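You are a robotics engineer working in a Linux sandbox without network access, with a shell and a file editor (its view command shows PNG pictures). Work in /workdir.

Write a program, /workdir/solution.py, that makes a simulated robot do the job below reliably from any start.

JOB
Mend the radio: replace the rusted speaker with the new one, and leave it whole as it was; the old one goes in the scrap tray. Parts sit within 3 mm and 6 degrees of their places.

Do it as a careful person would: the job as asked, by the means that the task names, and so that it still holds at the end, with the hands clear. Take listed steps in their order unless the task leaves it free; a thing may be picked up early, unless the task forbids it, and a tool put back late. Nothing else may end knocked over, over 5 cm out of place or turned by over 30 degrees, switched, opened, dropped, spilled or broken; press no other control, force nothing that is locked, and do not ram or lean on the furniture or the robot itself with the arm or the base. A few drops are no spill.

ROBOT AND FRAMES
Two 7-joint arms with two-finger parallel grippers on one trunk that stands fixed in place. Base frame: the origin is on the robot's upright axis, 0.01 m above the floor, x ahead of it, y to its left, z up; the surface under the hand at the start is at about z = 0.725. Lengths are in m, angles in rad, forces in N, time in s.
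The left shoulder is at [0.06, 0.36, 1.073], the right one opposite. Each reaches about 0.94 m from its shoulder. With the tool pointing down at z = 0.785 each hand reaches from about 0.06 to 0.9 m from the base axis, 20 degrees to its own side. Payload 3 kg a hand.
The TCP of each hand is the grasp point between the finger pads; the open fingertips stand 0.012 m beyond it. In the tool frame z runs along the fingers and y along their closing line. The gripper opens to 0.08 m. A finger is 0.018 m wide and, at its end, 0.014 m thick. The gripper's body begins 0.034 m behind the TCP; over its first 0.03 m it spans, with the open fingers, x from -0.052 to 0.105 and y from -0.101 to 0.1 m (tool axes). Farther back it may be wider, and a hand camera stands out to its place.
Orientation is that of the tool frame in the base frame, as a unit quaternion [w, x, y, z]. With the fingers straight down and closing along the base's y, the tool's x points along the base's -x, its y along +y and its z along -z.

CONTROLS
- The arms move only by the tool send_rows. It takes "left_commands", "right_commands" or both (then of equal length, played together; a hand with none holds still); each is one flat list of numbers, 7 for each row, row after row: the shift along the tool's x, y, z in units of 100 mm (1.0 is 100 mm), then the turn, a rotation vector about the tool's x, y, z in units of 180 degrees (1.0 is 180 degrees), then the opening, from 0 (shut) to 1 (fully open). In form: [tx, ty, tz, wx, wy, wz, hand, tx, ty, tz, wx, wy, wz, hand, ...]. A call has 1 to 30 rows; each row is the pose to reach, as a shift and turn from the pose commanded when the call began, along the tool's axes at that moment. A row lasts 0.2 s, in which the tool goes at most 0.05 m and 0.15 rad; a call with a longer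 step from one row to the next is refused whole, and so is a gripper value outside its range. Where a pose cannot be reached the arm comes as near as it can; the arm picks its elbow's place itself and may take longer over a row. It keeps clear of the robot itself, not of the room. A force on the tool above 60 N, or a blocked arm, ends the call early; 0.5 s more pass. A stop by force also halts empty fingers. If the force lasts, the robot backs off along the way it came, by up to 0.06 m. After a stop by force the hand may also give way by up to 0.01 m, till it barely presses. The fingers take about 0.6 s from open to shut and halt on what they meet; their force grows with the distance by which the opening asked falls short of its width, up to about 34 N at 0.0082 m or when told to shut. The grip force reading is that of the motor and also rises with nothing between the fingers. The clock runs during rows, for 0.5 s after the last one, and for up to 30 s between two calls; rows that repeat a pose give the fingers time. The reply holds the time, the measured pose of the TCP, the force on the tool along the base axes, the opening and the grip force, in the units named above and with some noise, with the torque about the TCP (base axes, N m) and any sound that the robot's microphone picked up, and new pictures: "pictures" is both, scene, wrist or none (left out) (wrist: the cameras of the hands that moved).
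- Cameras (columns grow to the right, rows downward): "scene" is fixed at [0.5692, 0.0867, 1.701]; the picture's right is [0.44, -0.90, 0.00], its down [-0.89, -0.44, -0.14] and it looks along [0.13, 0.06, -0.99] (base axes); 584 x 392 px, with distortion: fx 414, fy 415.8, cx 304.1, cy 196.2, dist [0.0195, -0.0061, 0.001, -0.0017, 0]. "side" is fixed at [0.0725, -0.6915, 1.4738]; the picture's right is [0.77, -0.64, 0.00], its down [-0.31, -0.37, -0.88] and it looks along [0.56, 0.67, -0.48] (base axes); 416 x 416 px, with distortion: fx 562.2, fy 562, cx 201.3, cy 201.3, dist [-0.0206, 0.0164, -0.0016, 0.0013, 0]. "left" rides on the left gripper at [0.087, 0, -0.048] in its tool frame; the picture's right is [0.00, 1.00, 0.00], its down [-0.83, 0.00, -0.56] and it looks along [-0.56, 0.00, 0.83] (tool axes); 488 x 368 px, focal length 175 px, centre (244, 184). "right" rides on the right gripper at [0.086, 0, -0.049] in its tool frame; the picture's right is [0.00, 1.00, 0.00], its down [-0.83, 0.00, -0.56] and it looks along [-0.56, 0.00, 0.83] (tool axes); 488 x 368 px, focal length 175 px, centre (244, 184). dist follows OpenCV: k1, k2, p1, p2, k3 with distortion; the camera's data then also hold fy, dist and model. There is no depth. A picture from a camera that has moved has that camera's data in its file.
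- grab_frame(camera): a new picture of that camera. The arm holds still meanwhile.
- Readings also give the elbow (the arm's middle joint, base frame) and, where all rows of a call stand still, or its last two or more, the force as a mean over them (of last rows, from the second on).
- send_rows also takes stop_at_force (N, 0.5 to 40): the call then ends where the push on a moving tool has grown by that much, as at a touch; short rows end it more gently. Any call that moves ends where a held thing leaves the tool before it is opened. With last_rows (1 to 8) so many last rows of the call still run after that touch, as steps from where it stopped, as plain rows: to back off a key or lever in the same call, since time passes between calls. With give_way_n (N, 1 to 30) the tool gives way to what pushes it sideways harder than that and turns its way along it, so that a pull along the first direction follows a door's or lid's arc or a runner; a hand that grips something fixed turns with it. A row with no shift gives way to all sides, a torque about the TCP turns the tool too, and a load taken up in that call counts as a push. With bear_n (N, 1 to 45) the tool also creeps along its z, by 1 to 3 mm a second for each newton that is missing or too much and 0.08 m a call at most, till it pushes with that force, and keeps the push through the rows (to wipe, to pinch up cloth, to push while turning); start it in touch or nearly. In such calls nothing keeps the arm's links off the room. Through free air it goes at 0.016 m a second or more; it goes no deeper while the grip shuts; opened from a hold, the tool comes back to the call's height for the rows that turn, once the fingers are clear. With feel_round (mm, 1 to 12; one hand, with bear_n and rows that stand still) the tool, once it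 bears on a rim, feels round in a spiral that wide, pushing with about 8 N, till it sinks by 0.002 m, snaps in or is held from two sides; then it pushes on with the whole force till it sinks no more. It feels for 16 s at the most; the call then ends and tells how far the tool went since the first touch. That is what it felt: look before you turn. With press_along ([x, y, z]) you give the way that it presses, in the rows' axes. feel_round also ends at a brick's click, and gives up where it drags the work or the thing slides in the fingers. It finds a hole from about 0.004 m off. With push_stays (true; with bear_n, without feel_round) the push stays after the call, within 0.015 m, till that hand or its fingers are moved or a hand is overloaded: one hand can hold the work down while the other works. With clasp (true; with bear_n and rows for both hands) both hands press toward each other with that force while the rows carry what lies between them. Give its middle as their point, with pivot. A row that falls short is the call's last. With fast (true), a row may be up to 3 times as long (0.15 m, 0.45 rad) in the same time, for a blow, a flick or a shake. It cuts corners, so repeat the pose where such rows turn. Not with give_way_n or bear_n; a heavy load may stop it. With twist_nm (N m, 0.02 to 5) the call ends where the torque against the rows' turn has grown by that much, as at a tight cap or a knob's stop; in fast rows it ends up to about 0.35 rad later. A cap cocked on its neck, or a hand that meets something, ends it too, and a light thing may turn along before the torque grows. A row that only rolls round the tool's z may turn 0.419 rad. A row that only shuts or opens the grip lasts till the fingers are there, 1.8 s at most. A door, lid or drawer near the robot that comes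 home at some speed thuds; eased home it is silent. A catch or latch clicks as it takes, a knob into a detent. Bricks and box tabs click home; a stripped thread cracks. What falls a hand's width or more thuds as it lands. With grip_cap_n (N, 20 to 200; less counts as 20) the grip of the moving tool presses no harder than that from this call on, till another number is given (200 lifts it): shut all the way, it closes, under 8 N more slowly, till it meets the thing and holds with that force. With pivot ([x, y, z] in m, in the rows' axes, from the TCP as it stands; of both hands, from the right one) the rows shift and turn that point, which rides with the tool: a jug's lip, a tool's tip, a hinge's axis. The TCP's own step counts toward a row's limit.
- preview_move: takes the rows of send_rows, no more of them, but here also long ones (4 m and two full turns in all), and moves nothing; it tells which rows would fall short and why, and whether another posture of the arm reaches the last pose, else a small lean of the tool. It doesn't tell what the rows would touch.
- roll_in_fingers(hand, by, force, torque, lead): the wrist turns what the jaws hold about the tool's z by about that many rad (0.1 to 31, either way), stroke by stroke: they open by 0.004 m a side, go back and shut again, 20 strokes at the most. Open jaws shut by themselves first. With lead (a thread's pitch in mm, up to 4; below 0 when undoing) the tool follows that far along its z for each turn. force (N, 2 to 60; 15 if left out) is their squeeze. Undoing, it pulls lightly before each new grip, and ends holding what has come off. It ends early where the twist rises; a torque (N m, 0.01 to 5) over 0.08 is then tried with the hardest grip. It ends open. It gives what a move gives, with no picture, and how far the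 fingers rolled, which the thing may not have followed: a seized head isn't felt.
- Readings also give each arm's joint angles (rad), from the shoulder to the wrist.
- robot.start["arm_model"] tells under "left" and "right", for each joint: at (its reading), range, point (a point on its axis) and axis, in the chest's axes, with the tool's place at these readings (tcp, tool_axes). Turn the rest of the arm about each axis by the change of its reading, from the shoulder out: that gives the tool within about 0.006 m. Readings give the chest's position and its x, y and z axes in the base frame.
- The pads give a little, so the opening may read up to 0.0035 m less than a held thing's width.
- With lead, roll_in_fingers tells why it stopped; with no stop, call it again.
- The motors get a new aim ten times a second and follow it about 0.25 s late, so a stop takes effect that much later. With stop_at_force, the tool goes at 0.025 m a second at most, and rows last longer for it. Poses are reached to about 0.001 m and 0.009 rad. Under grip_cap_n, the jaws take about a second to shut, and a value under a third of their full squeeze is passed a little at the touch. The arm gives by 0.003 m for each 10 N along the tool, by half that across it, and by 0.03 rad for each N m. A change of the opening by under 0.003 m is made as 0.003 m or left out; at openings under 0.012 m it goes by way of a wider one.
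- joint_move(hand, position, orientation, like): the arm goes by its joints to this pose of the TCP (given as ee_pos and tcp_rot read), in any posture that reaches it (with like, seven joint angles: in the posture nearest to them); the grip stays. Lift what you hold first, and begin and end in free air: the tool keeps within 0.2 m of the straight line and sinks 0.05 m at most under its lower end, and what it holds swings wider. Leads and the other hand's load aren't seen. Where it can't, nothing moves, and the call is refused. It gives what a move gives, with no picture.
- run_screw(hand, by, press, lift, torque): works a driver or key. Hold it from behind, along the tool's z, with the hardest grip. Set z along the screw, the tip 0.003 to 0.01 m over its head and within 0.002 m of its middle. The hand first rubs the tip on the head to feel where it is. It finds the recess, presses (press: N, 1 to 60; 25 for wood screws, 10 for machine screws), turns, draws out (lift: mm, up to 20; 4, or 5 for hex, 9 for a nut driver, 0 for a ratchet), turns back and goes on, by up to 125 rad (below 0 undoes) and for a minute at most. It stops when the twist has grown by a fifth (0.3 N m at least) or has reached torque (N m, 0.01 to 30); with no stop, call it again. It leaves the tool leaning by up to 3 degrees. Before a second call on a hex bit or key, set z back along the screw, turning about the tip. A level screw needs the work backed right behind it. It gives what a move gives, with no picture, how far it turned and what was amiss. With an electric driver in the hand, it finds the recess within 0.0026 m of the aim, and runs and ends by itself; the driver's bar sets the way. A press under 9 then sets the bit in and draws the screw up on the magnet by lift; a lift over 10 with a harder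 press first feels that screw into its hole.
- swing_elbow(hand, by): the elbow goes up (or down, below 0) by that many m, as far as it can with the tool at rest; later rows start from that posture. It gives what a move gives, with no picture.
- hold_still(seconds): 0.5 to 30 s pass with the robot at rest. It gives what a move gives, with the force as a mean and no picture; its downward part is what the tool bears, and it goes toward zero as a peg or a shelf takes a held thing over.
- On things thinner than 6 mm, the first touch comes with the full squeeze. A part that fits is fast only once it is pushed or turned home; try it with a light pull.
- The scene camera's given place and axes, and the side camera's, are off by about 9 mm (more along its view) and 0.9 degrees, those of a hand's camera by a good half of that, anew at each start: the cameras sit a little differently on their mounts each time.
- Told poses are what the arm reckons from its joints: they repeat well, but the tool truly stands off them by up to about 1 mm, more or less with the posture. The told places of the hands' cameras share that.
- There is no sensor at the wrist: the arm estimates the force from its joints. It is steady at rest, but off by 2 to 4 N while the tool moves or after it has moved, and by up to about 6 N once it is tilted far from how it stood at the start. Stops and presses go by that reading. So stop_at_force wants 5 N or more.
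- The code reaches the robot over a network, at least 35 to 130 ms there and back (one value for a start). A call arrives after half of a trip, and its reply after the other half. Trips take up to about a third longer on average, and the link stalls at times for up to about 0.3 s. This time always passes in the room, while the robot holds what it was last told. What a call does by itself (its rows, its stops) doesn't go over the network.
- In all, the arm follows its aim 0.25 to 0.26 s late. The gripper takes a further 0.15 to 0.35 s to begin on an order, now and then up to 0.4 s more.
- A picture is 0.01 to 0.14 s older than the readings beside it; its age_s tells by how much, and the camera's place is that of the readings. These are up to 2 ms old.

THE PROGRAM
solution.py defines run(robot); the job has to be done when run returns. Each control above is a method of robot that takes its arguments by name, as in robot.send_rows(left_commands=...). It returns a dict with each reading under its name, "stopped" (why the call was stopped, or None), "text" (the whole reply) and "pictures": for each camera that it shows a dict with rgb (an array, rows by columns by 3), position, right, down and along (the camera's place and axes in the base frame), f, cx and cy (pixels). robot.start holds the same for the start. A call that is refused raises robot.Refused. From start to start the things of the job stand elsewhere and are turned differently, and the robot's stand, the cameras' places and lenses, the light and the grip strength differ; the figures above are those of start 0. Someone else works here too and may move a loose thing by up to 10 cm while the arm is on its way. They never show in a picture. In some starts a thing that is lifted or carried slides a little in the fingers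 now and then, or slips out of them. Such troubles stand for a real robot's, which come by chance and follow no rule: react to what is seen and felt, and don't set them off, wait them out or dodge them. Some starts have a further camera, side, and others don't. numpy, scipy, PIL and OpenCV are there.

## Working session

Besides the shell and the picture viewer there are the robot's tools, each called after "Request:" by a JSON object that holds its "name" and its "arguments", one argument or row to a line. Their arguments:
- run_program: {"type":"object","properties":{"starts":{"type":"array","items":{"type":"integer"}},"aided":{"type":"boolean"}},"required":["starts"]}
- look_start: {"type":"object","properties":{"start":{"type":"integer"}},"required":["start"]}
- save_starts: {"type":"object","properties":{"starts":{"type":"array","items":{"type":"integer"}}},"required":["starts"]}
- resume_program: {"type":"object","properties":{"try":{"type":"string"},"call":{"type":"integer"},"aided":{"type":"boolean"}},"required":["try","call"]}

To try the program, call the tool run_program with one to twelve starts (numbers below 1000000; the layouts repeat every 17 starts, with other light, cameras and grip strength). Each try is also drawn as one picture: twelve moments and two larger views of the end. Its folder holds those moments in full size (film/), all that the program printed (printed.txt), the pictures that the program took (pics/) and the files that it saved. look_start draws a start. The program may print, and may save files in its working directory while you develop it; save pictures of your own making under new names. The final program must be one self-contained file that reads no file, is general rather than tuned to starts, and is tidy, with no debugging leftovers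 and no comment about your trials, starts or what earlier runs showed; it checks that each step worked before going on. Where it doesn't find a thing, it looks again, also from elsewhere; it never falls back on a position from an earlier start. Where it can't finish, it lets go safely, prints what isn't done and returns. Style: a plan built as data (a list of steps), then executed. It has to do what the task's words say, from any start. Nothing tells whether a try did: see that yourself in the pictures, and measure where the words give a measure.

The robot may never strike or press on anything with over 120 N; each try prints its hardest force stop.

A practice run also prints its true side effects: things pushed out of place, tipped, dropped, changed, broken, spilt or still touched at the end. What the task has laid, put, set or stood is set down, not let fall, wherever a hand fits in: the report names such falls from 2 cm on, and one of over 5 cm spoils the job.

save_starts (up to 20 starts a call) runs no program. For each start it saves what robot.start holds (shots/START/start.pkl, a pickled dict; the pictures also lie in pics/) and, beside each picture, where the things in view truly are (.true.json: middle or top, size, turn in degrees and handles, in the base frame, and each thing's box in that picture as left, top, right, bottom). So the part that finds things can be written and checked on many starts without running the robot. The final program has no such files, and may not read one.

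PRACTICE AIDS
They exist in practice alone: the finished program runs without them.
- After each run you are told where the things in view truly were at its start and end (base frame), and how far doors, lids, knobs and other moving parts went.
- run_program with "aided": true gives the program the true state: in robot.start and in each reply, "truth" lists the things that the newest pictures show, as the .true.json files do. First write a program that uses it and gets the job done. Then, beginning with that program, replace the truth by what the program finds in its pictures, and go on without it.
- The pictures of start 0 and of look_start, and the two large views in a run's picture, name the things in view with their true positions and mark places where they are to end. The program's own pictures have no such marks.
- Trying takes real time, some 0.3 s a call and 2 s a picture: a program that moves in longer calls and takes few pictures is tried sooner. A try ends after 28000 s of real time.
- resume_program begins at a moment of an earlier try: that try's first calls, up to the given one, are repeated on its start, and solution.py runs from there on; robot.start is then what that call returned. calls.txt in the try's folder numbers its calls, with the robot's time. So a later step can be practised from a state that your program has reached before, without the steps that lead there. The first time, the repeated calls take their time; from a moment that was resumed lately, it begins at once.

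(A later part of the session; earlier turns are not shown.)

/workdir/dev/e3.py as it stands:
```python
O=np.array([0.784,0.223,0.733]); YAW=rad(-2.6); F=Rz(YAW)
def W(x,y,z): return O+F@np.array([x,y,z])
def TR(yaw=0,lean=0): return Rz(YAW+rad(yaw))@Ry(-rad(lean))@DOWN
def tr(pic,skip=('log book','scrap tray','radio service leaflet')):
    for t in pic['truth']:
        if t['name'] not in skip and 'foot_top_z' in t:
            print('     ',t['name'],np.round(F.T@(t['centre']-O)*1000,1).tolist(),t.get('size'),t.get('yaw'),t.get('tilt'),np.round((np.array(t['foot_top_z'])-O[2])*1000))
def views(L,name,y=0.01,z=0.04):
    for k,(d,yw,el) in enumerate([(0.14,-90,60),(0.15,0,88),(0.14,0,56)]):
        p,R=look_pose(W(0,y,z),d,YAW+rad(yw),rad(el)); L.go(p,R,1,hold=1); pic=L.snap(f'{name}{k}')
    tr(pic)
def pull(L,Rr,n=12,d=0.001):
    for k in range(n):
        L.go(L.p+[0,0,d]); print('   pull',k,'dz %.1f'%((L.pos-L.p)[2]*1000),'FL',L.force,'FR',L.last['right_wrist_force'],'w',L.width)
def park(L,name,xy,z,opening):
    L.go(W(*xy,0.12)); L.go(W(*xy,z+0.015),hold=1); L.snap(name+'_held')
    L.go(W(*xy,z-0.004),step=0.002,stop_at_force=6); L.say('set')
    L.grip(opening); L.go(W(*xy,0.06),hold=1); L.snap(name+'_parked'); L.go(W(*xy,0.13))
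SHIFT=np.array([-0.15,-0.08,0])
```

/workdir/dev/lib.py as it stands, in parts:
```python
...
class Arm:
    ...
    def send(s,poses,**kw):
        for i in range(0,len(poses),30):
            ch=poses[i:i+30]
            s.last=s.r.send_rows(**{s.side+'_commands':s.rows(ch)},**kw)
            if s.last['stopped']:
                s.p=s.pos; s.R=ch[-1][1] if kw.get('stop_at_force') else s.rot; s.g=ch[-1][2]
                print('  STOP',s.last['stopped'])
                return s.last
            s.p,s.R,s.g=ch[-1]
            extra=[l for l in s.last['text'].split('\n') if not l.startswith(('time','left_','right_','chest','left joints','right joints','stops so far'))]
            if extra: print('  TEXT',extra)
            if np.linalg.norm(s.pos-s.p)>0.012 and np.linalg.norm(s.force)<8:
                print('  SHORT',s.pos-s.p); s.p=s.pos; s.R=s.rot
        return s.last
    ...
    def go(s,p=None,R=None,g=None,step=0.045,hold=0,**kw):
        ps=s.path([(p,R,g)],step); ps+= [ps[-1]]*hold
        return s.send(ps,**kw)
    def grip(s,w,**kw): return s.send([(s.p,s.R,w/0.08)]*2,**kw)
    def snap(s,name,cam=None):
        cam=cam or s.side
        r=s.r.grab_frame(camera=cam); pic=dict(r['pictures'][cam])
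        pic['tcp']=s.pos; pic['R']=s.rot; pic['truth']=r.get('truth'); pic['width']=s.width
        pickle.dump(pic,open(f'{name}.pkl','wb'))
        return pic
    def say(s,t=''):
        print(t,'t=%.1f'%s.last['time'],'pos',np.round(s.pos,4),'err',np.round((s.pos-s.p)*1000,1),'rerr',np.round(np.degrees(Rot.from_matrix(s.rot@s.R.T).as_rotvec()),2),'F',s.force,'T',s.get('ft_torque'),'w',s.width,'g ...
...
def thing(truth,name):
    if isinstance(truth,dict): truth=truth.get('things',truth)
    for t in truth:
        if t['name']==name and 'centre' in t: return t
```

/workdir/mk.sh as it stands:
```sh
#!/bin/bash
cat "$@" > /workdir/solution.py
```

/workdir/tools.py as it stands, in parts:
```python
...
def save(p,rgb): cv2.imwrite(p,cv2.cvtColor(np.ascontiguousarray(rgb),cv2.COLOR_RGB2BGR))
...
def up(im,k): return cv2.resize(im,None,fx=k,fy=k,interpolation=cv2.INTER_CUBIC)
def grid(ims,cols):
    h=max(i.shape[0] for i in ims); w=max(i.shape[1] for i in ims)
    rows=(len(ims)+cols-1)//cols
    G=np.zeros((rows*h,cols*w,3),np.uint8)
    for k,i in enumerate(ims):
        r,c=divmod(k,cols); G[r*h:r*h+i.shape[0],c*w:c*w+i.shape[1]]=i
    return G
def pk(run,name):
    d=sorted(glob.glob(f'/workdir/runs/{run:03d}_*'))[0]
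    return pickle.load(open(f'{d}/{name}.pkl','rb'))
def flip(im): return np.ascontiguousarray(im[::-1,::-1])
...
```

Request:
{"name": "resume_program", "arguments": {
  "try": "006_start5",
  "call": 14,
  "aided": true
}}

```text
start 5: the program ran to its end; ended at 47 s after 26 calls; force stops 0; side effects: mend case was pushed out of place; mend battery is still touched; mend clip is still touched; picture: runs/008_start5/film.png
truly, at the start (base frame, m): new speaker middle [0.68, -0.02, 0.74], turned -125.0 degrees; radio chassis middle [0.784, 0.223, 0.783], turned -93.0 degrees; flat battery pack middle [0.783, 0.198, 0.785], turned -93.0 degrees; belt clip middle [0.785, 0.258, 0.799], turned -93.0 degrees; scrap tray top [0.693, 0.447, 0.737], turned -93.0 degrees; scrap tray middle [0.693, 0.447, 0.744], turned -93.0 degrees; radio housing middle [0.785, 0.276, 0.771], turned -93.0 degrees; log book middle [0.588, -0.259, 0.742], turned -89.0 degrees
truly, at the end (base frame, m): new speaker middle [0.68, -0.02, 0.74], turned -125.0 degrees; radio chassis middle [0.634, 0.15, 0.775], turned -93.0 degrees; flat battery pack middle [0.633, 0.126, 0.776], turned -93.0 degrees; belt clip middle [0.635, 0.184, 0.807], turned -93.0 degrees; scrap tray top [0.693, 0.447, 0.737], turned -93.0 degrees; radio housing middle [0.636, 0.204, 0.763], turned -93.0 degrees; scrap tray middle [0.693, 0.447, 0.744], turned -93.0 degrees; radio service leaflet middle [0.976, 0.146, 0.861], turned -81.0 degrees; log book middle [0.588, -0.259, 0.742], turned -89.0 degrees
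R above t=26.4 pos [0.6321 0.1501 0.8087] err [0.6 0.3 0.7] rerr [0.17 0.36 0.19] F [-0.1  0.6  0.7] T [-0.28, -0.18, 0.17] w 0.0333 gf 0.1
  STOP stopped in row 6 (right hand): the force on the tool changed by as much as was asked; the commanded pose now lies on the row's line, as far along as the tool got
R down t=28.4 pos [0.6323 0.1504 0.7998] err [0. 0. 0.] rerr [0.34 0.03 0.2 ] F [0.7 0.6 1.6] T [-0.24, -0.01, 0.18] w 0.0333 gf 0.1
R press t=30.0 pos [0.6325 0.1504 0.7996] err [ 0.2  0.  -0.2] rerr [ 0.57 -0.06  0.18] F [-9.3 -5.6 34.2] T [-0.39, 0.42, 0.22] w 0.0337 gf 0.6
L down t=32.7 pos [0.6364 0.2311 0.8021] err [ 0.2 -0.6  0.1] rerr [-0.03  0.13 -0.15] F [ 0.6 -0.9  1. ] T [0.19, 0.02, -0.1] w 0.0449 gf 0.0
grip t=34.6 pos [0.6363 0.2316 0.802 ] err [ 0.1 -0.1  0. ] rerr [-0.03  0.13 -0.15] F [-2.6  0.4  2.5] T [0.28, 0.09, -0.08] w 0.0258 gf 22.7
   pull 0 dz -1.0 FL [-1.7  0.6  1. ] FR [-6.1, -3.6, 33.3] w 0.0258
   pull 1 dz -2.0 FL [-1.3  1.1 -1.8] FR [-6.0, -3.5, 33.2] w 0.0258
   pull 2 dz -3.0 FL [ 1.5  2.1 -5. ] FR [-6.0, -3.5, 33.4] w 0.0258
   pull 3 dz -4.0 FL [ 2.4  1.8 -7.5] FR [-6.1, -3.5, 33.4] w 0.0258
  TEXT ['heard: pop']
   pull 4 dz 0.6 FL [-0.2  1.1  2.5] FR [-7.0, -5.3, 35.4] w 0.0262
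   pull 5 dz -0.1 FL [-0.2 -0.4  0.8] FR [-6.5, -4.9, 35.0] w 0.0262
   pull 6 dz -0.4 FL [ 0.3 -0.3  1. ] FR [-6.1, -4.6, 34.6] w 0.0262
   pull 7 dz -1.0 FL [-0.1 -0.5  1.3] FR [-5.9, -4.5, 34.8] w 0.0262
   pull 8 dz -0.3 FL [ 0.5 -0.2  1. ] FR [-5.6, -4.3, 34.7] w 0.0262
   pull 9 dz -0.2 FL [ 0.3 -0.3  1.1] FR [-5.3, -4.1, 34.7] w 0.0262
   pull 10 dz -0.6 FL [ 0.6 -0.3  1.1] FR [-4.9, -3.7, 34.3] w 0.0262
   pull 11 dz -1.0 FL [ 0.3 -0.3  0.7] FR [-4.8, -3.7, 34.6] w 0.0262
   pull 12 dz -0.3 FL [-0.2  0.1  1.2] FR [-4.6, -3.4, 34.5] w 0.0262
   pull 13 dz -1.0 FL [-0.4 -0.4  0.9] FR [-4.5, -3.4, 34.5] w 0.0262
   pull 14 dz -0.5 FL [-0.1 -0.5  1.1] FR [-4.4, -3.2, 34.7] w 0.0262
   pull 15 dz -0.6 FL [-1.1 -1.1  1.1] FR [-3.8, -2.9, 34.2] w 0.0262
      new speaker [57.1, -167.5, 7.0] [0.041, 0.041, 0.013] -125.0 0 [ 0. 13.]
      radio chassis [3.5, 0.3, 42.0] [0.137, 0.058, 0.02] -93.0 0 [32. 51.]
      flat battery pack [3.6, -23.7, 43.0] [0.087, 0.057, 0.017] -93.0 0 [35. 52.]
      belt clip [2.9, 34.3, 74.0] [0.112, 0.026, 0.012] -93.0 0 [68. 80.]
      radio housing [3.0, 54.3, 30.0] [0.25, 0.067, 0.059] -93.0 0 [ 0. 59.]
```

```bash
cd /workdir; tail -1 runs/008*/calls.txt; cat >> dev/e3.py <<'E'
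def trial(L,name,x,y,ztip,yaw,opening,n=4):
    R=TR(yaw); z=ztip+0.012
    L.go(W(x,y,0.10),R,opening/0.08,hold=1)
    L.go(W(x,y,z),stop_at_force=8); L.say(name+' down'); L.snap(name+'_pre')
    L.grip(0); L.say('grip'); L.snap(name+'_grip')
    pull(L,None,n,0.002); pic=L.snap(name+'_up'); tr(pic)
    return thing(pic['truth'],'radio housing')['centre'][2]-O[2]<0.0315
E
cat > dev/e3c.py <<'E'
def run(robot):
    global O
    L=Arm(robot,'left'); Rr=Arm(robot,'right'); O=O+F@(SHIFT+[0.0035,0.001,0])
    Rr.go(Rr.p+[0,-0.02,0.04]); Rr.go([0.5,-0.3,1.0])
    L.go(L.p+[0,0,0.04])
    park(L,'clip',(0.15,0.52),0.069-0.052,0.045)
    views(L,'A',z=0.03)
    if not trial(L,'batt',0,-0.025,0.042,-90,0.078): return
    L.go(L.p+[0,0,0.05]); park(L,'batt',(0.0,0.46),0.054-0.035,0.078)
    views(L,'B',z=0.03)
    if not trial(L,'chas',0,0.040,0.040,-90,0.045): return
    L.go(L.p+[0,0,0.05]); park(L,'chas',(0.08,0.63),0.052-0.032,0.045)
    views(L,'C',z=0.03)
E
./mk.sh dev/lib.py dev/e3.py dev/e3c.py
```

```text
40 47.4 s grab_frame
```

Request:
{"name": "resume_program", "arguments": {
  "try": "008_start5",
  "call": 40,
  "aided": true
}}

```text
start 5: the program crashed; ended at 58 s after 8 calls; force stops 0; side effects: mend case was pushed out of place; mend clip is still touched; picture: runs/009_start5/film.png
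truly, at the start (base frame, m): new speaker middle [0.68, -0.02, 0.74], turned -125.0 degrees; radio chassis middle [0.784, 0.223, 0.783], turned -93.0 degrees; flat battery pack middle [0.783, 0.198, 0.785], turned -93.0 degrees; belt clip middle [0.785, 0.258, 0.799], turned -93.0 degrees; scrap tray top [0.693, 0.447, 0.737], turned -93.0 degrees; scrap tray middle [0.693, 0.447, 0.744], turned -93.0 degrees; radio housing middle [0.785, 0.276, 0.771], turned -93.0 degrees; log book middle [0.588, -0.259, 0.742], turned -89.0 degrees
truly, at the end (base frame, m): new speaker middle [0.68, -0.02, 0.74], turned -125.0 degrees; radio chassis middle [0.632, 0.142, 0.775], turned -93.0 degrees; flat battery pack middle [0.631, 0.117, 0.776], turned -93.0 degrees; belt clip middle [0.785, 0.574, 0.831], turned -93.0 degrees; scrap tray top [0.693, 0.447, 0.737], turned -93.0 degrees; scrap tray middle [0.693, 0.447, 0.744], turned -93.0 degrees; log book middle [0.588, -0.259, 0.742], turned -89.0 degrees; yellow t-shirt middle [0.771, -0.396, 0.738], its own corners (two of the hem, then the upper outer ends) [[0.994, -0.127, 0.735], [0.972, -0.624, 0.735], [0.631, -0.758, 0.736], [0.932, -0.106, 0.736]], the middle of its top edge [0.901, -0.49, 0.739], 61% lying open
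  SHORT [-0.0034 -0.001  -0.0214]
  TEXT ['left hand out of reach, approached as far as the arm can: row 10 (row 10: the arm is stretched; short by 0.008 m and 0.0 rad)']
  SHORT [-0.01860147 -0.04598725 -0.0011    ]
  TEXT ['left hand out of reach, approached as far as the arm can: row 1 (row 1: the arm is stretched; short by 0.03 m and 0.0 rad)']
  SHORT [-0.01900147 -0.04588725  0.084     ]
  TEXT ['left hand out of reach, approached as far as the arm can: row 5 (row 5: the arm is stretched; short by 0.003 m and 0.0 rad)']
  SHORT [-0.01092835 -0.02073478  0.04587586]
Traceback (most recent call last):
  File "solution.py", line 111, in run
    park(L,'clip',(0.15,0.52),0.069-0.052,0.045)
    ~~~~^^^^^^^^^^^^^^^^^^^^^^^^^^^^^^^^^^^^^^^^
  File "solution.py", line 96, in park
    L.go(W(*xy,z-0.004),step=0.002,stop_at_force=6); L.say('set')
    ~~~~^^^^^^^^^^^^^^^^^^^^^^^^^^^^^^^^^^^^^^^^^^^
  File "solution.py", line 60, in go
    return s.send(ps,**kw)
           ~~~~~~^^^^^^^^^
  File "solution.py", line 37, in send
    s.last=s.r.send_rows(**{s.side+'_commands':s.rows(ch)},**kw)
           ~~~~~~~~~~~~~^^^^^^^^^^^^^^^^^^^^^^^^^^^^^^^^^^^^^^^^
Refused: row 1 steps farther than a row can; nothing moved
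```

```bash
cd /workdir; cat > dev/e3c.py <<'E'
def run(robot):
    global O
    L=Arm(robot,'left'); Rr=Arm(robot,'right'); O=O+F@(SHIFT+[0.0035,0.001,0])
    Rr.go(Rr.p+[0,0,0.06],step=0.01); Rr.go([0.5,-0.3,1.0])
    L.go(L.p+[0,0,0.04])
    park(L,'clip',(0.13,0.45),0.069-0.052,0.045)
    views(L,'A',z=0.03)
    if not trial(L,'batt',0,-0.025,0.042,-90,0.078): return
    L.go(L.p+[0,0,0.05]); park(L,'batt',(-0.03,0.43),0.054-0.035,0.078)
    views(L,'B',z=0.03)
    if not trial(L,'chas',0,0.040,0.040,-90,0.045): return
    L.go(L.p+[0,0,0.05]); park(L,'chas',(0.03,0.62),0.052-0.032,0.045)
    views(L,'C',z=0.03)
E
./mk.sh dev/lib.py dev/e3.py dev/e3c.py
```

```text
(no output)
```

Request:
{"name": "resume_program", "arguments": {
  "try": "008_start5",
  "call": 40,
  "aided": true
}}

```text
start 5: the program ran to its end; ended at 83 s after 27 calls; force stops 0; side effects: mend case was pushed out of place; mend battery is still touched; picture: runs/010_start5/film.png
truly, at the start (base frame, m): new speaker middle [0.68, -0.02, 0.74], turned -125.0 degrees; radio chassis middle [0.784, 0.223, 0.783], turned -93.0 degrees; flat battery pack middle [0.783, 0.198, 0.785], turned -93.0 degrees; belt clip middle [0.785, 0.258, 0.799], turned -93.0 degrees; scrap tray top [0.693, 0.447, 0.737], turned -93.0 degrees; scrap tray middle [0.693, 0.447, 0.744], turned -93.0 degrees; radio housing middle [0.785, 0.276, 0.771], turned -93.0 degrees; log book middle [0.588, -0.259, 0.742], turned -89.0 degrees
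truly, at the end (base frame, m): new speaker middle [0.68, -0.02, 0.74], turned -125.0 degrees; radio chassis middle [0.634, 0.149, 0.782], turned -93.0 degrees; flat battery pack middle [0.633, 0.124, 0.784], turned -93.0 degrees; belt clip middle [0.782, 0.548, 0.739], turned -92.0 degrees; scrap tray top [0.693, 0.447, 0.737], turned -93.0 degrees; radio housing middle [0.636, 0.202, 0.77], turned -93.0 degrees; log book middle [0.588, -0.259, 0.742], turned -89.0 degrees; scrap tray middle [0.693, 0.447, 0.744], turned -93.0 degrees; radio service leaflet middle [0.976, 0.146, 0.861], turned -81.0 degrees; yellow t-shirt middle [0.771, -0.396, 0.738], its own corners (two of the hem, then the upper outer ends) [[0.994, -0.127, 0.735], [0.972, -0.624, 0.735], [0.631, -0.758, 0.736], [0.932, -0.106, 0.736]], the middle of its top edge [0.901, -0.49, 0.739], 61% lying open
  SHORT [-0.003  -0.0008 -0.0208]
  STOP stopped in row 10 (left hand): the force on the tool changed by as much as was asked; the commanded pose now lies on the row's line, as far along as the tool got
set t=59.7 pos [0.7853 0.5947 0.7494] err [0. 0. 0.] rerr [-0.08 -0.05  0.17] F [ 0.1 -0.4  1.1] T [0.16, -0.02, 0.12] w 0.0262 gf 22.7
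      new speaker [53.6, -168.5, 7.0] [0.041, 0.041, 0.013] -125.0 0 [ 0. 13.]
      radio chassis [-1.0, -1.8, 42.0] [0.137, 0.058, 0.02] -93.0 0 [32. 51.]
      flat battery pack [-0.9, -25.8, 43.0] [0.087, 0.057, 0.017] -93.0 0 [35. 52.]
      belt clip [129.8, 403.6, 6.0] [0.112, 0.026, 0.012] -92.0 0 [ 0. 12.]
      radio housing [-1.4, 52.3, 30.0] [0.25, 0.067, 0.059] -93.0 0 [ 0. 59.]
batt down t=77.9 pos [0.6319 0.1252 0.7886] err [-1.  -0.6  1.6] rerr [ 0.01  0.32 -0.15] F [ 0.5 -0.8  0.8] T [-0.06, 0.05, 0.16] w 0.0799 gf 0.1
grip t=79.9 pos [0.6317 0.1251 0.7887] err [-1.2 -0.7  1.7] rerr [ 0.01  0.32 -0.15] F [ 0.5 -0.6  0.7] T [-0.03, 0.09, 0.15] w 0.0571 gf 22.6
   pull 0 dz -0.1 FL [ 0.8 -0.3 -3.5] FR [0.8, 0.9, 1.0] w 0.0571
   pull 1 dz -0.6 FL [ 0.8  0.1 -4.4] FR [0.9, 1.1, 1.1] w 0.0571
   pull 2 dz -0.6 FL [ 0.1  0.  -4.8] FR [1.0, 1.0, 1.1] w 0.0571
   pull 3 dz 2.0 FL [-0.6  0.4 -4.6] FR [0.7, 1.0, 1.1] w 0.0571
      new speaker [53.6, -168.5, 7.0] [0.041, 0.041, 0.013] -125.0 0 [ 0. 13.]
      radio chassis [0.0, -1.7, 49.0] [0.137, 0.058, 0.02] -93.0 0 [39. 60.]
      flat battery pack [0.1, -26.7, 51.0] [0.087, 0.057, 0.017] -93.0 0 [43. 60.]
      belt clip [129.8, 403.6, 6.0] [0.112, 0.026, 0.012] -92.0 0 [ 0. 12.]
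      radio housing [-0.4, 51.3, 37.0] [0.25, 0.067, 0.059] -93.0 0 [ 7. 68.]
```

```bash
cd /workdir; sed -n 52,62p runs/010*/calls.txt; python3 -c "
from tools import *
save('tmp/a.png',grid([up(flip(pk(10,k)['rgb'])[90:290,100:400],2.1) for k in 'A0 A1 A2'.split()],3))"
cat >> dev/e3.py <<'E'
def press(A,x,y,z,yaw,lean,opening,n=35):
    A.go(W(x,y,z+0.05),TR(yaw,lean),opening/0.08); A.go(W(x,y,z+0.022),hold=1)
    A.go(W(x,y,z+0.008),step=0.003,stop_at_force=8); A.say('touch')
    A.go(A.p-[0,0,0.015],step=0.003); A.say('press')
def unpress(A):
    A.go(A.p+[0,0,0.06],step=0.01)
E
sed -i 's/>0.012 and np.linalg.norm(s.force)<8/>0.012 and np.linalg.norm(s.force)<8/' dev/lib.py
cat > dev/e3d.py <<'E'
def run(robot):
    global O
    L=Arm(robot,'left'); Rr=Arm(robot,'right'); O=O+F@(SHIFT+[0.0025,-0.0005,0])
    press(L,0,0.04,0.051,-90,25,0.0)
    Rr.go(W(0,-0.04,0.11),TR(90,20),1,hold=1); Rr.go(W(0,-0.04,0.056),stop_at_force=8); Rr.say('down'); Rr.grip(0); Rr.say('grip'); Rr.snap('b_grip')
    for k in range(10):
        Rr.go(Rr.p+[0,0,0.0015]); print('   pull',k,'dz %.1f'%((Rr.pos-Rr.p)[2]*1000),'F',Rr.force,'FL',Rr.last['left_wrist_force'],'w',Rr.width)
    tr(Rr.snap('b_up'))
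E
./mk.sh dev/lib.py dev/e3.py dev/e3d.py
```

```text
52 67.3 s send_rows
53 67.3 s grab_frame
54 70.5 s send_rows
55 70.6 s grab_frame
56 72.2 s send_rows
57 72.3 s grab_frame
58 75.5 s send_rows
59 77.9 s send_rows
60 78.0 s grab_frame
61 79.9 s send_rows
62 79.9 s grab_frame
```

View /workdir/tmp/a.png

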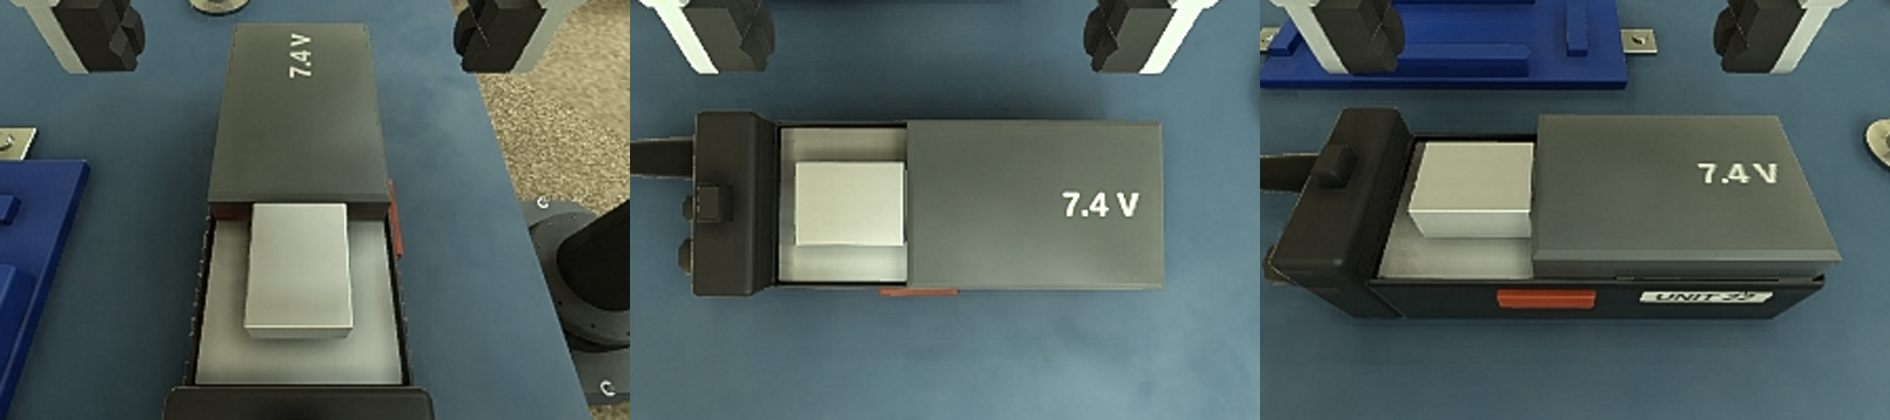

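Request:
{"name": "resume_program", "arguments": {
  "try": "010_start5",
  "call": 57,
  "aided": true
}}

```text
start 5: the program ran to its end; ended at 96 s after 19 calls; force stops 0; side effects: mend case was pushed out of place; mend chassis is still touched; mend battery is still touched; picture: runs/011_start5/film.png
truly, at the start (base frame, m): new speaker middle [0.68, -0.02, 0.74], turned -125.0 degrees; radio chassis middle [0.784, 0.223, 0.783], turned -93.0 degrees; flat battery pack middle [0.783, 0.198, 0.785], turned -93.0 degrees; belt clip middle [0.785, 0.258, 0.799], turned -93.0 degrees; scrap tray top [0.693, 0.447, 0.737], turned -93.0 degrees; scrap tray middle [0.693, 0.447, 0.744], turned -93.0 degrees; radio housing middle [0.785, 0.276, 0.771], turned -93.0 degrees; log book middle [0.588, -0.259, 0.742], turned -89.0 degrees
truly, at the end (base frame, m): new speaker middle [0.68, -0.02, 0.74], turned -125.0 degrees; radio chassis middle [0.635, 0.149, 0.775], turned -93.0 degrees; flat battery pack middle [0.632, 0.125, 0.791], turned -93.0 degrees; belt clip middle [0.782, 0.548, 0.739], turned -92.0 degrees; scrap tray top [0.693, 0.447, 0.737], turned -93.0 degrees; radio housing middle [0.637, 0.203, 0.763], turned -93.0 degrees; scrap tray middle [0.693, 0.447, 0.744], turned -93.0 degrees; radio service leaflet middle [0.976, 0.146, 0.861], turned -81.0 degrees; log book middle [0.588, -0.259, 0.742], turned -89.0 degrees
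  STOP stopped in row 5 (left hand): the force on the tool changed by as much as was asked; the commanded pose now lies on the row's line, as far along as the tool got
touch t=77.7 pos [0.6345 0.1883 0.7988] err [0. 0. 0.] rerr [-0.18 -0.06  0.04] F [1.4 0.1 1.7] T [0.08, 0.11, 0.09] w 0.0 gf 18.4
press t=79.5 pos [0.6347 0.1883 0.7986] err [ 0.2  0.  14.8] rerr [ 0.01 -0.23  0.08] F [-10.7   1.   37.6] T [0.21, 0.4, 0.17] w 0.0 gf 18.4
down t=86.0 pos [0.6315 0.1097 0.79  ] err [0.3 0.4 1. ] rerr [0.13 0.15 0.32] F [0.6 1.3 0.1] T [-0.2, -0.06, 0.08] w 0.0796 gf 0.0
grip t=87.9 pos [0.6325 0.1092 0.7894] err [ 1.3 -0.1  0.4] rerr [ 0.12 -0.08 -0.21] F [2.9 1.3 0.1] T [-0.11, -0.02, -0.01] w 0.0571 gf 22.9
   pull 0 dz -1.0 F [ 4.1  2.2 -3.3] FL [-8.5, 0.5, 37.0] w 0.0571
   pull 1 dz -2.5 F [ 4.8  2.6 -5.1] FL [-8.6, 0.5, 37.1] w 0.0571
  TEXT ['heard: pop']
   pull 2 dz 0.5 F [-0.4  0.8 -1.4] FL [-8.5, 0.6, 37.1] w 0.0571
   pull 3 dz -0.2 F [ 0.2  0.3 -0.9] FL [-7.7, 0.4, 36.6] w 0.0571
   pull 4 dz 0.0 F [ 0.7  0.8 -0.9] FL [-6.9, 0.0, 35.9] w 0.0571
   pull 5 dz -0.3 F [ 0.8  1.4 -1. ] FL [-7.2, 0.3, 36.0] w 0.0571
   pull 6 dz -0.3 F [ 1.1  0.2 -0.8] FL [-6.9, 0.2, 36.3] w 0.0571
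   pull 7 dz 0.5 F [ 0.6  1.  -0.7] FL [-7.2, 0.4, 36.8] w 0.0571
   pull 8 dz 0.1 F [ 0.9  1.  -1.3] FL [-6.5, 0.0, 36.1] w 0.0571
   pull 9 dz -0.1 F [ 0.9  1.2 -1. ] FL [-6.3, -0.1, 35.6] w 0.0571
      new speaker [54.6, -167.0, 7.0] [0.041, 0.041, 0.013] -125.0 0 [ 0. 13.]
      radio chassis [2.0, -0.2, 42.0] [0.137, 0.058, 0.02] -93.0 0 [32. 52.]
      flat battery pack [0.1, -24.3, 58.0] [0.087, 0.057, 0.017] -93.0 0 [49. 67.]
      belt clip [130.8, 405.1, 6.0] [0.112, 0.026, 0.012] -92.0 0 [ 0. 12.]
      radio housing [1.6, 53.9, 30.0] [0.25, 0.067, 0.059] -93.0 0 [ 0. 59.]
```

```bash
cd /workdir; tail -1 runs/011*/calls.txt
cat > dev/e3e.py <<'E'
def run(robot):
    global O
    L=Arm(robot,'left'); Rr=Arm(robot,'right'); O=O+F@(SHIFT+[0.004,-0.0005,0])
    L.p=L.p-[0,0,0.015]; unpress(L)
    Rr.go(Rr.p+[0,0,0.05]); park(Rr,'batt',(-0.03,-0.20),0.056-0.035,0.078); Rr.go([0.5,-0.3,1.0])
    views(L,'B',z=0.03)
    if not trial(L,'chas',0,0.040,0.040,-90,0.045): return
    L.go(L.p+[0,0,0.05]); park(L,'chas',(-0.03,0.50),0.052-0.032,0.045)
    views(L,'C',z=0.03)
E
./mk.sh dev/lib.py dev/e3.py dev/e3e.py
```

```text
76 95.9 s grab_frame
```

Request:
{"name": "resume_program", "arguments": {
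  "try": "011_start5",
  "call": 76,
  "aided": true
}}

```text
start 5: the program ran to its end; ended at 127 s after 27 calls; force stops 0; side effects: mend case was pushed out of place; mend chassis is still touched; picture: runs/012_start5/film.png
truly, at the start (base frame, m): new speaker middle [0.68, -0.02, 0.74], turned -125.0 degrees; radio chassis middle [0.784, 0.223, 0.783], turned -93.0 degrees; flat battery pack middle [0.783, 0.198, 0.785], turned -93.0 degrees; belt clip middle [0.785, 0.258, 0.799], turned -93.0 degrees; scrap tray top [0.693, 0.447, 0.737], turned -93.0 degrees; scrap tray middle [0.693, 0.447, 0.744], turned -93.0 degrees; radio housing middle [0.785, 0.276, 0.771], turned -93.0 degrees; log book middle [0.588, -0.259, 0.742], turned -89.0 degrees
truly, at the end (base frame, m): new speaker middle [0.68, -0.02, 0.74], turned -125.0 degrees; radio chassis middle [0.634, 0.15, 0.782], turned -92.0 degrees; flat battery pack middle [0.597, -0.033, 0.742], turned -93.0 degrees; belt clip middle [0.782, 0.548, 0.739], turned -92.0 degrees; scrap tray top [0.693, 0.447, 0.737], turned -93.0 degrees; radio housing middle [0.634, 0.203, 0.77], turned -92.0 degrees; scrap tray middle [0.693, 0.447, 0.744], turned -93.0 degrees; log book middle [0.588, -0.259, 0.742], turned -89.0 degrees; radio service leaflet middle [0.976, 0.146, 0.861], turned -81.0 degrees; yellow t-shirt middle [0.771, -0.396, 0.738], its own corners (two of the hem, then the upper outer ends) [[0.994, -0.127, 0.735], [0.972, -0.624, 0.735], [0.631, -0.758, 0.736], [0.932, -0.106, 0.736]], the middle of its top edge [0.901, -0.49, 0.739], 61% lying open
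  STOP stopped in row 10 (right hand): the force on the tool changed by as much as was asked; the commanded pose now lies on the row's line, as far along as the tool got
set t=104.8 pos [ 0.596  -0.0487  0.7548] err [0. 0. 0.] rerr [0.08 0.05 0.17] F [-0.6  1.8  1.5] T [-0.29, -0.25, 0.18] w 0.0571 gf 23.4
      new speaker [53.1, -167.0, 7.0] [0.041, 0.041, 0.013] -125.0 0 [ 0. 13.]
      radio chassis [0.5, -0.2, 42.0] [0.137, 0.058, 0.02] -93.0 0 [32. 51.]
      flat battery pack [-29.2, -183.7, 9.0] [0.087, 0.057, 0.017] -93.0 0 [ 0. 17.]
      belt clip [129.3, 405.1, 6.0] [0.112, 0.026, 0.012] -92.0 0 [ 0. 12.]
      radio housing [0.1, 53.9, 30.0] [0.25, 0.067, 0.059] -93.0 0 [ 0. 59.]
chas down t=122.5 pos [0.6342 0.1901 0.7851] err [-2.1  0.9  0.1] rerr [-0.24  0.25  0.17] F [0.  0.5 0.8] T [0.16, 0.01, 0.01] w 0.0449 gf 0.0
grip t=124.0 pos [0.6343 0.1901 0.7853] err [-2.   0.9  0.3] rerr [-0.32  0.01  0.17] F [-0.7  0.2  0.6] T [0.23, -0.05, 0.04] w 0.0282 gf 23.3
   pull 0 dz -1.2 FL [-0.3  0.  -3.3] FR [0.8, 0.3, 0.8] w 0.0282
   pull 1 dz -0.5 FL [-1.5 -0.5 -3. ] FR [1.0, 0.2, 0.7] w 0.0282
   pull 2 dz -0.4 FL [-1.1 -0.1 -3.2] FR [1.0, 0.4, 0.7] w 0.0282
   pull 3 dz -0.4 FL [-1.6 -0.5 -3. ] FR [1.0, 0.3, 0.8] w 0.0282
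      new speaker [53.1, -167.0, 7.0] [0.041, 0.041, 0.013] -125.0 0 [ 0. 13.]
      radio chassis [-0.5, 0.8, 49.0] [0.137, 0.058, 0.02] -92.0 0 [39. 59.]
      flat battery pack [-29.2, -183.7, 9.0] [0.087, 0.057, 0.017] -93.0 0 [ 0. 17.]
      belt clip [129.3, 405.1, 6.0] [0.112, 0.026, 0.012] -92.0 0 [ 0. 12.]
      radio housing [-2.9, 53.7, 37.0] [0.25, 0.067, 0.059] -92.0 0 [ 7. 67.]
```

```bash
cd /workdir; sed -n 91,96p runs/012*/calls.txt
cat > dev/e3f.py <<'E'
def run(robot):
    global O
    L=Arm(robot,'left'); Rr=Arm(robot,'right'); O=O+F@(SHIFT+[0.004,-0.0005,0])
    L.go(W(0,0.045,0.10),TR(-90,25),0.045/0.08)
    Rr.go(W(0,-0.038,0.09),TR(90,20),1,hold=1); Rr.go(W(0,-0.038,0.029),stop_at_force=8); Rr.say('down'); Rr.grip(0); Rr.say('grip')
    Rr.go(Rr.p-[0,0,0.011],step=0.003); Rr.say('bear')
    L.go(W(0,0.045,0.054),stop_at_force=8); L.say('down'); L.grip(0); L.say('grip')
    pull(L,Rr,8,0.0012); pic=L.snap('ch_up'); tr(pic)
    Rr.go(Rr.p+[0,0,0.011],step=0.003); Rr.say('unbear'); Rr.grip(0.08); Rr.go(Rr.p+[0,-0.03,0.06]); Rr.go([0.5,-0.3,1.0])
    pic=L.snap('ch_up'); tr(pic)
    if thing(pic['truth'],'radio housing')['centre'][2]-O[2]>0.0315: return
    L.go(L.p+[0,0,0.05]); park(L,'chas',(-0.03,0.50),0.054-0.032,0.045)
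    views(L,'C',z=0.025)
E
./mk.sh dev/lib.py dev/e3.py dev/e3f.py
```

```text
91 115.2 s grab_frame
92 116.8 s send_rows
93 116.8 s grab_frame
94 120.0 s send_rows
95 122.5 s send_rows
96 122.6 s grab_frame
```

Request:
{"name": "resume_program", "arguments": {
  "try": "012_start5",
  "call": 93,
  "aided": true
}}

```text
start 5: the program ran to its end; ended at 146 s after 21 calls; force stops 0; side effects: mend case was pushed out of place; mend chassis is still touched; picture: runs/013_start5/film.png
truly, at the start (base frame, m): new speaker middle [0.68, -0.02, 0.74], turned -125.0 degrees; radio chassis middle [0.784, 0.223, 0.783], turned -93.0 degrees; flat battery pack middle [0.783, 0.198, 0.785], turned -93.0 degrees; belt clip middle [0.785, 0.258, 0.799], turned -93.0 degrees; scrap tray top [0.693, 0.447, 0.737], turned -93.0 degrees; scrap tray middle [0.693, 0.447, 0.744], turned -93.0 degrees; radio housing middle [0.785, 0.276, 0.771], turned -93.0 degrees; log book middle [0.588, -0.259, 0.742], turned -89.0 degrees
truly, at the end (base frame, m): new speaker middle [0.68, -0.02, 0.74], turned -125.0 degrees; radio chassis middle [0.635, 0.15, 0.78], turned -93.0 degrees; flat battery pack middle [0.597, -0.033, 0.742], turned -93.0 degrees; belt clip middle [0.782, 0.548, 0.739], turned -92.0 degrees; scrap tray top [0.693, 0.447, 0.737], turned -93.0 degrees; radio housing middle [0.636, 0.204, 0.771], turned -93.0 degrees; scrap tray middle [0.693, 0.447, 0.744], turned -93.0 degrees; log book middle [0.588, -0.259, 0.742], turned -89.0 degrees; radio service leaflet middle [0.976, 0.146, 0.861], turned -81.0 degrees; yellow t-shirt middle [0.771, -0.396, 0.738], its own corners (two of the hem, then the upper outer ends)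 [[0.994, -0.127, 0.735], [0.972, -0.624, 0.735], [0.631, -0.758, 0.736], [0.932, -0.106, 0.736]], the middle of its top edge [0.901, -0.49, 0.739], 61% lying open
down t=126.0 pos [0.6319 0.1112 0.7615] err [-0.9 -0.  -0.5] rerr [-0.29 -0.04  0.04] F [0.9 1.1 1.8] T [-0.23, -0.09, 0.05] w 0.0782 gf 0.0
grip t=127.4 pos [0.632  0.1111 0.7617] err [-0.8 -0.1 -0.3] rerr [-0.36 -0.1  -0.05] F [0.5 1.6 1.8] T [0.03, -0.19, 0.16] w 0.0639 gf 23.5
bear t=128.8 pos [0.6323 0.1113 0.7617] err [-0.5  0.1 10.7] rerr [-0.13 -0.07  0.2 ] F [-3.  -0.9 19.7] T [-0.44, 0.17, 0.12] w 0.0639 gf 22.4
down t=131.2 pos [0.6361 0.1939 0.7869] err [-0.4 -0.3 -0.1] rerr [-0.08 -0.04 -0.21] F [ 0.  -1.   2.2] T [0.15, -0.05, -0.07] w 0.0449 gf 0.1
grip t=132.6 pos [0.6363 0.194  0.7874] err [-0.2 -0.2  0.4] rerr [ 0.17  0.05 -0.15] F [ 2.7 -0.9  1.6] T [0.11, 0.14, -0.07] w 0.0282 gf 23.2
   pull 0 dz -0.8 FL [ 2.3 -0.5 -2.8] FR [-4.3, -2.4, 21.7] w 0.0282
   pull 1 dz -2.0 FL [ 1.4  0.5 -3.4] FR [-1.7, 0.1, 18.8] w 0.0282
   pull 2 dz -3.1 FL [ 2.   0.7 -5.8] FR [-3.0, -0.8, 19.5] w 0.0282
   pull 3 dz -3.7 FL [ 3.8 -0.5 -8.8] FR [-4.4, -1.8, 20.6] w 0.0282
   pull 4 dz -3.7 FL [ 4.2 -0.7 -9.7] FR [-5.0, -2.4, 21.2] w 0.0282
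   pull 5 dz -4.0 FL [ 4.4 -1.1 -9.9] FR [-4.8, -2.1, 21.1] w 0.0282
   pull 6 dz -4.4 FL [  3.5  -1.1 -11.1] FR [-4.6, -1.8, 21.9] w 0.0282
   pull 7 dz -4.7 FL [  4.   -1.8 -12.2] FR [-4.9, -1.9, 21.9] w 0.0282
      new speaker [53.1, -167.0, 7.0] [0.041, 0.041, 0.013] -125.0 0 [ 0. 13.]
      radio chassis [0.5, 0.8, 44.0] [0.137, 0.058, 0.02] -92.0 2 [32. 57.]
      flat battery pack [-29.2, -183.7, 9.0] [0.087, 0.057, 0.017] -93.0 0 [ 0. 17.]
      belt clip [129.3, 405.1, 6.0] [0.112, 0.026, 0.012] -92.0 0 [ 0. 12.]
      radio housing [-2.0, 54.8, 35.0] [0.25, 0.067, 0.059] -92.0 2 [ 0. 69.]
unbear t=140.4 pos [0.6328 0.112  0.7642] err [0.  0.8 2.2] rerr [ 0.45 -0.29 -0.  ] F [2.8 4.  5.6] T [0.06, 0.01, 0.05] w 0.0639 gf 23.0
      new speaker [53.1, -167.0, 7.0] [0.041, 0.041, 0.013] -125.0 0 [ 0. 13.]
      radio chassis [0.5, 0.8, 47.0] [0.137, 0.058, 0.02] -93.0 3 [34. 60.]
      flat battery pack [-29.2, -183.7, 9.0] [0.087, 0.057, 0.017] -93.0 0 [ 0. 17.]
      belt clip [129.3, 405.1, 6.0] [0.112, 0.026, 0.012] -92.0 0 [ 0. 12.]
      radio housing [-1.0, 54.8, 38.0] [0.25, 0.067, 0.059] -93.0 3 [ 3. 73.]
```

```bash
cd /workdir; cat > dev/e3f.py <<'E'
def run(robot):
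    global O
    L=Arm(robot,'left'); Rr=Arm(robot,'right'); O=O+F@(SHIFT+[0.004,-0.0005,0])
    L.go(W(0,0.07,0.11),TR(-90,25),0.045/0.08)
    press(Rr,0,-0.016,0.039,90,35,0.049); Rr.go(Rr.p-[0,0,0.006],step=0.003); Rr.say('more')
    L.go(W(0,0.047,0.07)); L.go(W(0,0.047,0.054),stop_at_force=8); L.say('down'); L.grip(0); L.say('grip'); Rr.snap('r_press'); L.snap('s1','side')
    pull(L,Rr,10,0.0012); pic=L.snap('ch_up'); tr(pic)
    Rr.go(Rr.p+[0,0,0.022],step=0.005); Rr.say('unbear'); Rr.go(Rr.p+[0,-0.04,0.05]); Rr.go([0.5,-0.3,1.0])
    pic=L.snap('ch_up'); tr(pic)
    if thing(pic['truth'],'radio housing')['centre'][2]-O[2]>0.0315: return
    L.go(L.p+[0,0,0.05]); park(L,'chas',(-0.03,0.50),0.054-0.032,0.045)
    views(L,'C',z=0.025)
E
sed -i "s/skip=('log book',/skip=('new speaker','belt clip','flat battery pack','log book',/" dev/e3.py
./mk.sh dev/lib.py dev/e3.py dev/e3f.py
```

```text
(no output)
```

Request:
{"name": "resume_program", "arguments": {
  "try": "012_start5",
  "call": 93,
  "aided": true
}}

```text
start 5: the program ran to its end; ended at 170 s after 41 calls; force stops 0; side effects: mend case was pushed out of place; picture: runs/014_start5/film.png
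truly, at the start (base frame, m): new speaker middle [0.68, -0.02, 0.74], turned -125.0 degrees; radio chassis middle [0.784, 0.223, 0.783], turned -93.0 degrees; flat battery pack middle [0.783, 0.198, 0.785], turned -93.0 degrees; belt clip middle [0.785, 0.258, 0.799], turned -93.0 degrees; scrap tray top [0.693, 0.447, 0.737], turned -93.0 degrees; scrap tray middle [0.693, 0.447, 0.744], turned -93.0 degrees; radio housing middle [0.785, 0.276, 0.771], turned -93.0 degrees; log book middle [0.588, -0.259, 0.742], turned -89.0 degrees
truly, at the end (base frame, m): new speaker middle [0.68, -0.02, 0.74], turned -125.0 degrees; circuit board middle [0.636, 0.151, 0.756], turned -92.0 degrees; shield can middle [0.636, 0.151, 0.758], turned -92.0 degrees; radio chassis middle [0.626, 0.604, 0.743], turned -93.0 degrees; flat battery pack middle [0.597, -0.033, 0.742], turned -93.0 degrees; belt clip middle [0.782, 0.548, 0.739], turned -92.0 degrees; scrap tray top [0.693, 0.447, 0.737], turned -93.0 degrees; radio housing middle [0.637, 0.204, 0.763], turned -92.0 degrees; log book middle [0.588, -0.259, 0.742], turned -89.0 degrees; scrap tray middle [0.693, 0.447, 0.744], turned -93.0 degrees; radio service leaflet middle [0.976, 0.146, 0.861], turned -81.0 degrees; yellow t-shirt middle [0.771, -0.396, 0.738], its own corners (two of the hem, then the upper outer ends) [[0.994, -0.127, 0.735], [0.972, -0.624, 0.735], [0.631, -0.758, 0.736], [0.932, -0.106, 0.736]], the middle of its top edge [0.901, -0.49, 0.739], 61% lying open
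 the tool got
touch t=126.8 pos [0.6325 0.1319 0.7868] err [0. 0. 0.] rerr [ 0.07 -0.04  0.04] F [1.2 0.3 2.5] T [-0.3, -0.11, 0.23] w 0.0493 gf 0.0
press t=128.6 pos [0.6337 0.1326 0.7854] err [ 1.2  0.7 13.6] rerr [ 0.32 -0.31  0.04] F [-6.7 -5.5 26.5] T [-0.36, 0.07, 0.22] w 0.0483 gf 0.1
more t=129.8 pos [0.6337 0.1324 0.7846] err [ 1.2  0.5 18.8] rerr [ 0.32 -0.51  0.15] F [-8.7 -6.4 35.3] T [-0.39, 0.12, 0.26] w 0.0483 gf 0.0
down t=132.8 pos [0.637  0.1957 0.7874] err [ 0.4 -0.5  0.4] rerr [0.25 0.   0.02] F [-0.1 -0.2  1.1] T [0.05, 0.08, -0.17] w 0.0449 gf 0.1
grip t=134.3 pos [0.6382 0.1965 0.7869] err [ 1.6  0.3 -0.1] rerr [ 0.32 -0.23  0.08] F [ 4.1 -0.4  1.3] T [0.11, 0.07, -0.16] w 0.0282 gf 22.6
   pull 0 dz -1.2 FL [ 5.2  0.4 -1.4] FR [-7.2, -4.8, 34.9] w 0.0282
   pull 1 dz -2.4 FL [ 5.9  0.1 -3.8] FR [-7.0, -4.6, 35.1] w 0.0282
   pull 2 dz -3.6 FL [ 6.7  0.1 -6.1] FR [-6.9, -4.6, 35.1] w 0.0282
   pull 3 dz -4.8 FL [ 7.4  0.1 -8.7] FR [-6.9, -4.4, 35.3] w 0.0282
   pull 4 dz -6.0 FL [  7.8   0.1 -10.9] FR [-6.9, -4.1, 35.3] w 0.0282
  TEXT ['heard: pop']
   pull 5 dz -1.4 FL [ 1.8 -0.2 -4.5] FR [-7.1, -4.2, 35.9] w 0.0282
   pull 6 dz -2.3 FL [ 4.  -1.4 -6. ] FR [-6.4, -3.5, 35.3] w 0.0282
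   pull 7 dz -2.9 FL [ 5.  -1.3 -7.5] FR [-6.2, -3.4, 35.6] w 0.0282
   pull 8 dz -3.4 FL [ 6.  -1.4 -9.6] FR [-6.2, -3.3, 36.1] w 0.0282
   pull 9 dz -4.2 FL [  6.3  -1.3 -10.2] FR [-6.3, -3.2, 36.3] w 0.0282
      radio chassis [1.4, 1.9, 46.0] [0.137, 0.058, 0.02] -92.0 4 [31. 61.]
      radio housing [1.0, 55.9, 30.0] [0.25, 0.067, 0.059] -92.0 0 [ 0. 59.]
unbear t=144.0 pos [0.6327 0.133  0.7878] err [ 0.2  1.1 -0. ] rerr [ 0.07 -0.2  -0.01] F [2.1 2.1 3.1] T [-0.29, -0.13, 0.19] w 0.0493 gf 0.4
      radio chassis [1.5, 0.9, 49.0] [0.137, 0.058, 0.02] -93.0 4 [33. 64.]
      radio housing [0.0, 54.9, 30.0] [0.25, 0.067, 0.059] -92.0 0 [ 0. 59.]
  STOP stopped in row 10 (left hand): the force on the tool changed by as much as was asked; the commanded pose now lies on the row's line, as far along as the tool got
set t=157.1 pos [0.6276 0.6497 0.7557] err [0. 0. 0.] rerr [-0.16 -0.08 -0.04] F [-0.3 -1.5  3.4] T [0.39, 0.09, 0.04] w 0.0282 gf 23.5
      circuit board [1.4, 1.9, 23.0] [0.136, 0.057, 0.011] -92.0 0 [17. 28.]
      shield can [1.4, 1.9, 25.0] [0.035, 0.028, 0.011] -92.0 0 [19. 30.]
      radio chassis [-29.1, 453.9, 10.0] [0.137, 0.058, 0.02] -93.0 0 [ 0. 20.]
      radio housing [0.0, 54.9, 30.0] [0.25, 0.067, 0.059] -92.0 0 [ 0. 59.]
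```

```bash
cd /workdir; tail -1 runs/014*/calls.txt; python3 -c "
from tools import *
save('tmp/a.png',grid([up(flip(pk(r,k)['rgb'])[90:290,100:400],2.1) for r,k in [(12,'B0'),(12,'B1'),(12,'B2'),(14,'C0'),(14,'C1'),(14,'C2')]],3))"
cat > dev/e3g.py <<'E'
def run(robot):
    global O
    L=Arm(robot,'left'); Rr=Arm(robot,'right'); O=O+F@(SHIFT+[0.005,0.001,0])
    trial(L,'can',0,0.0,0.021,0,0.05)
E
./mk.sh dev/lib.py dev/e3.py dev/e3g.py
```

```text
134 169.7 s grab_frame
```

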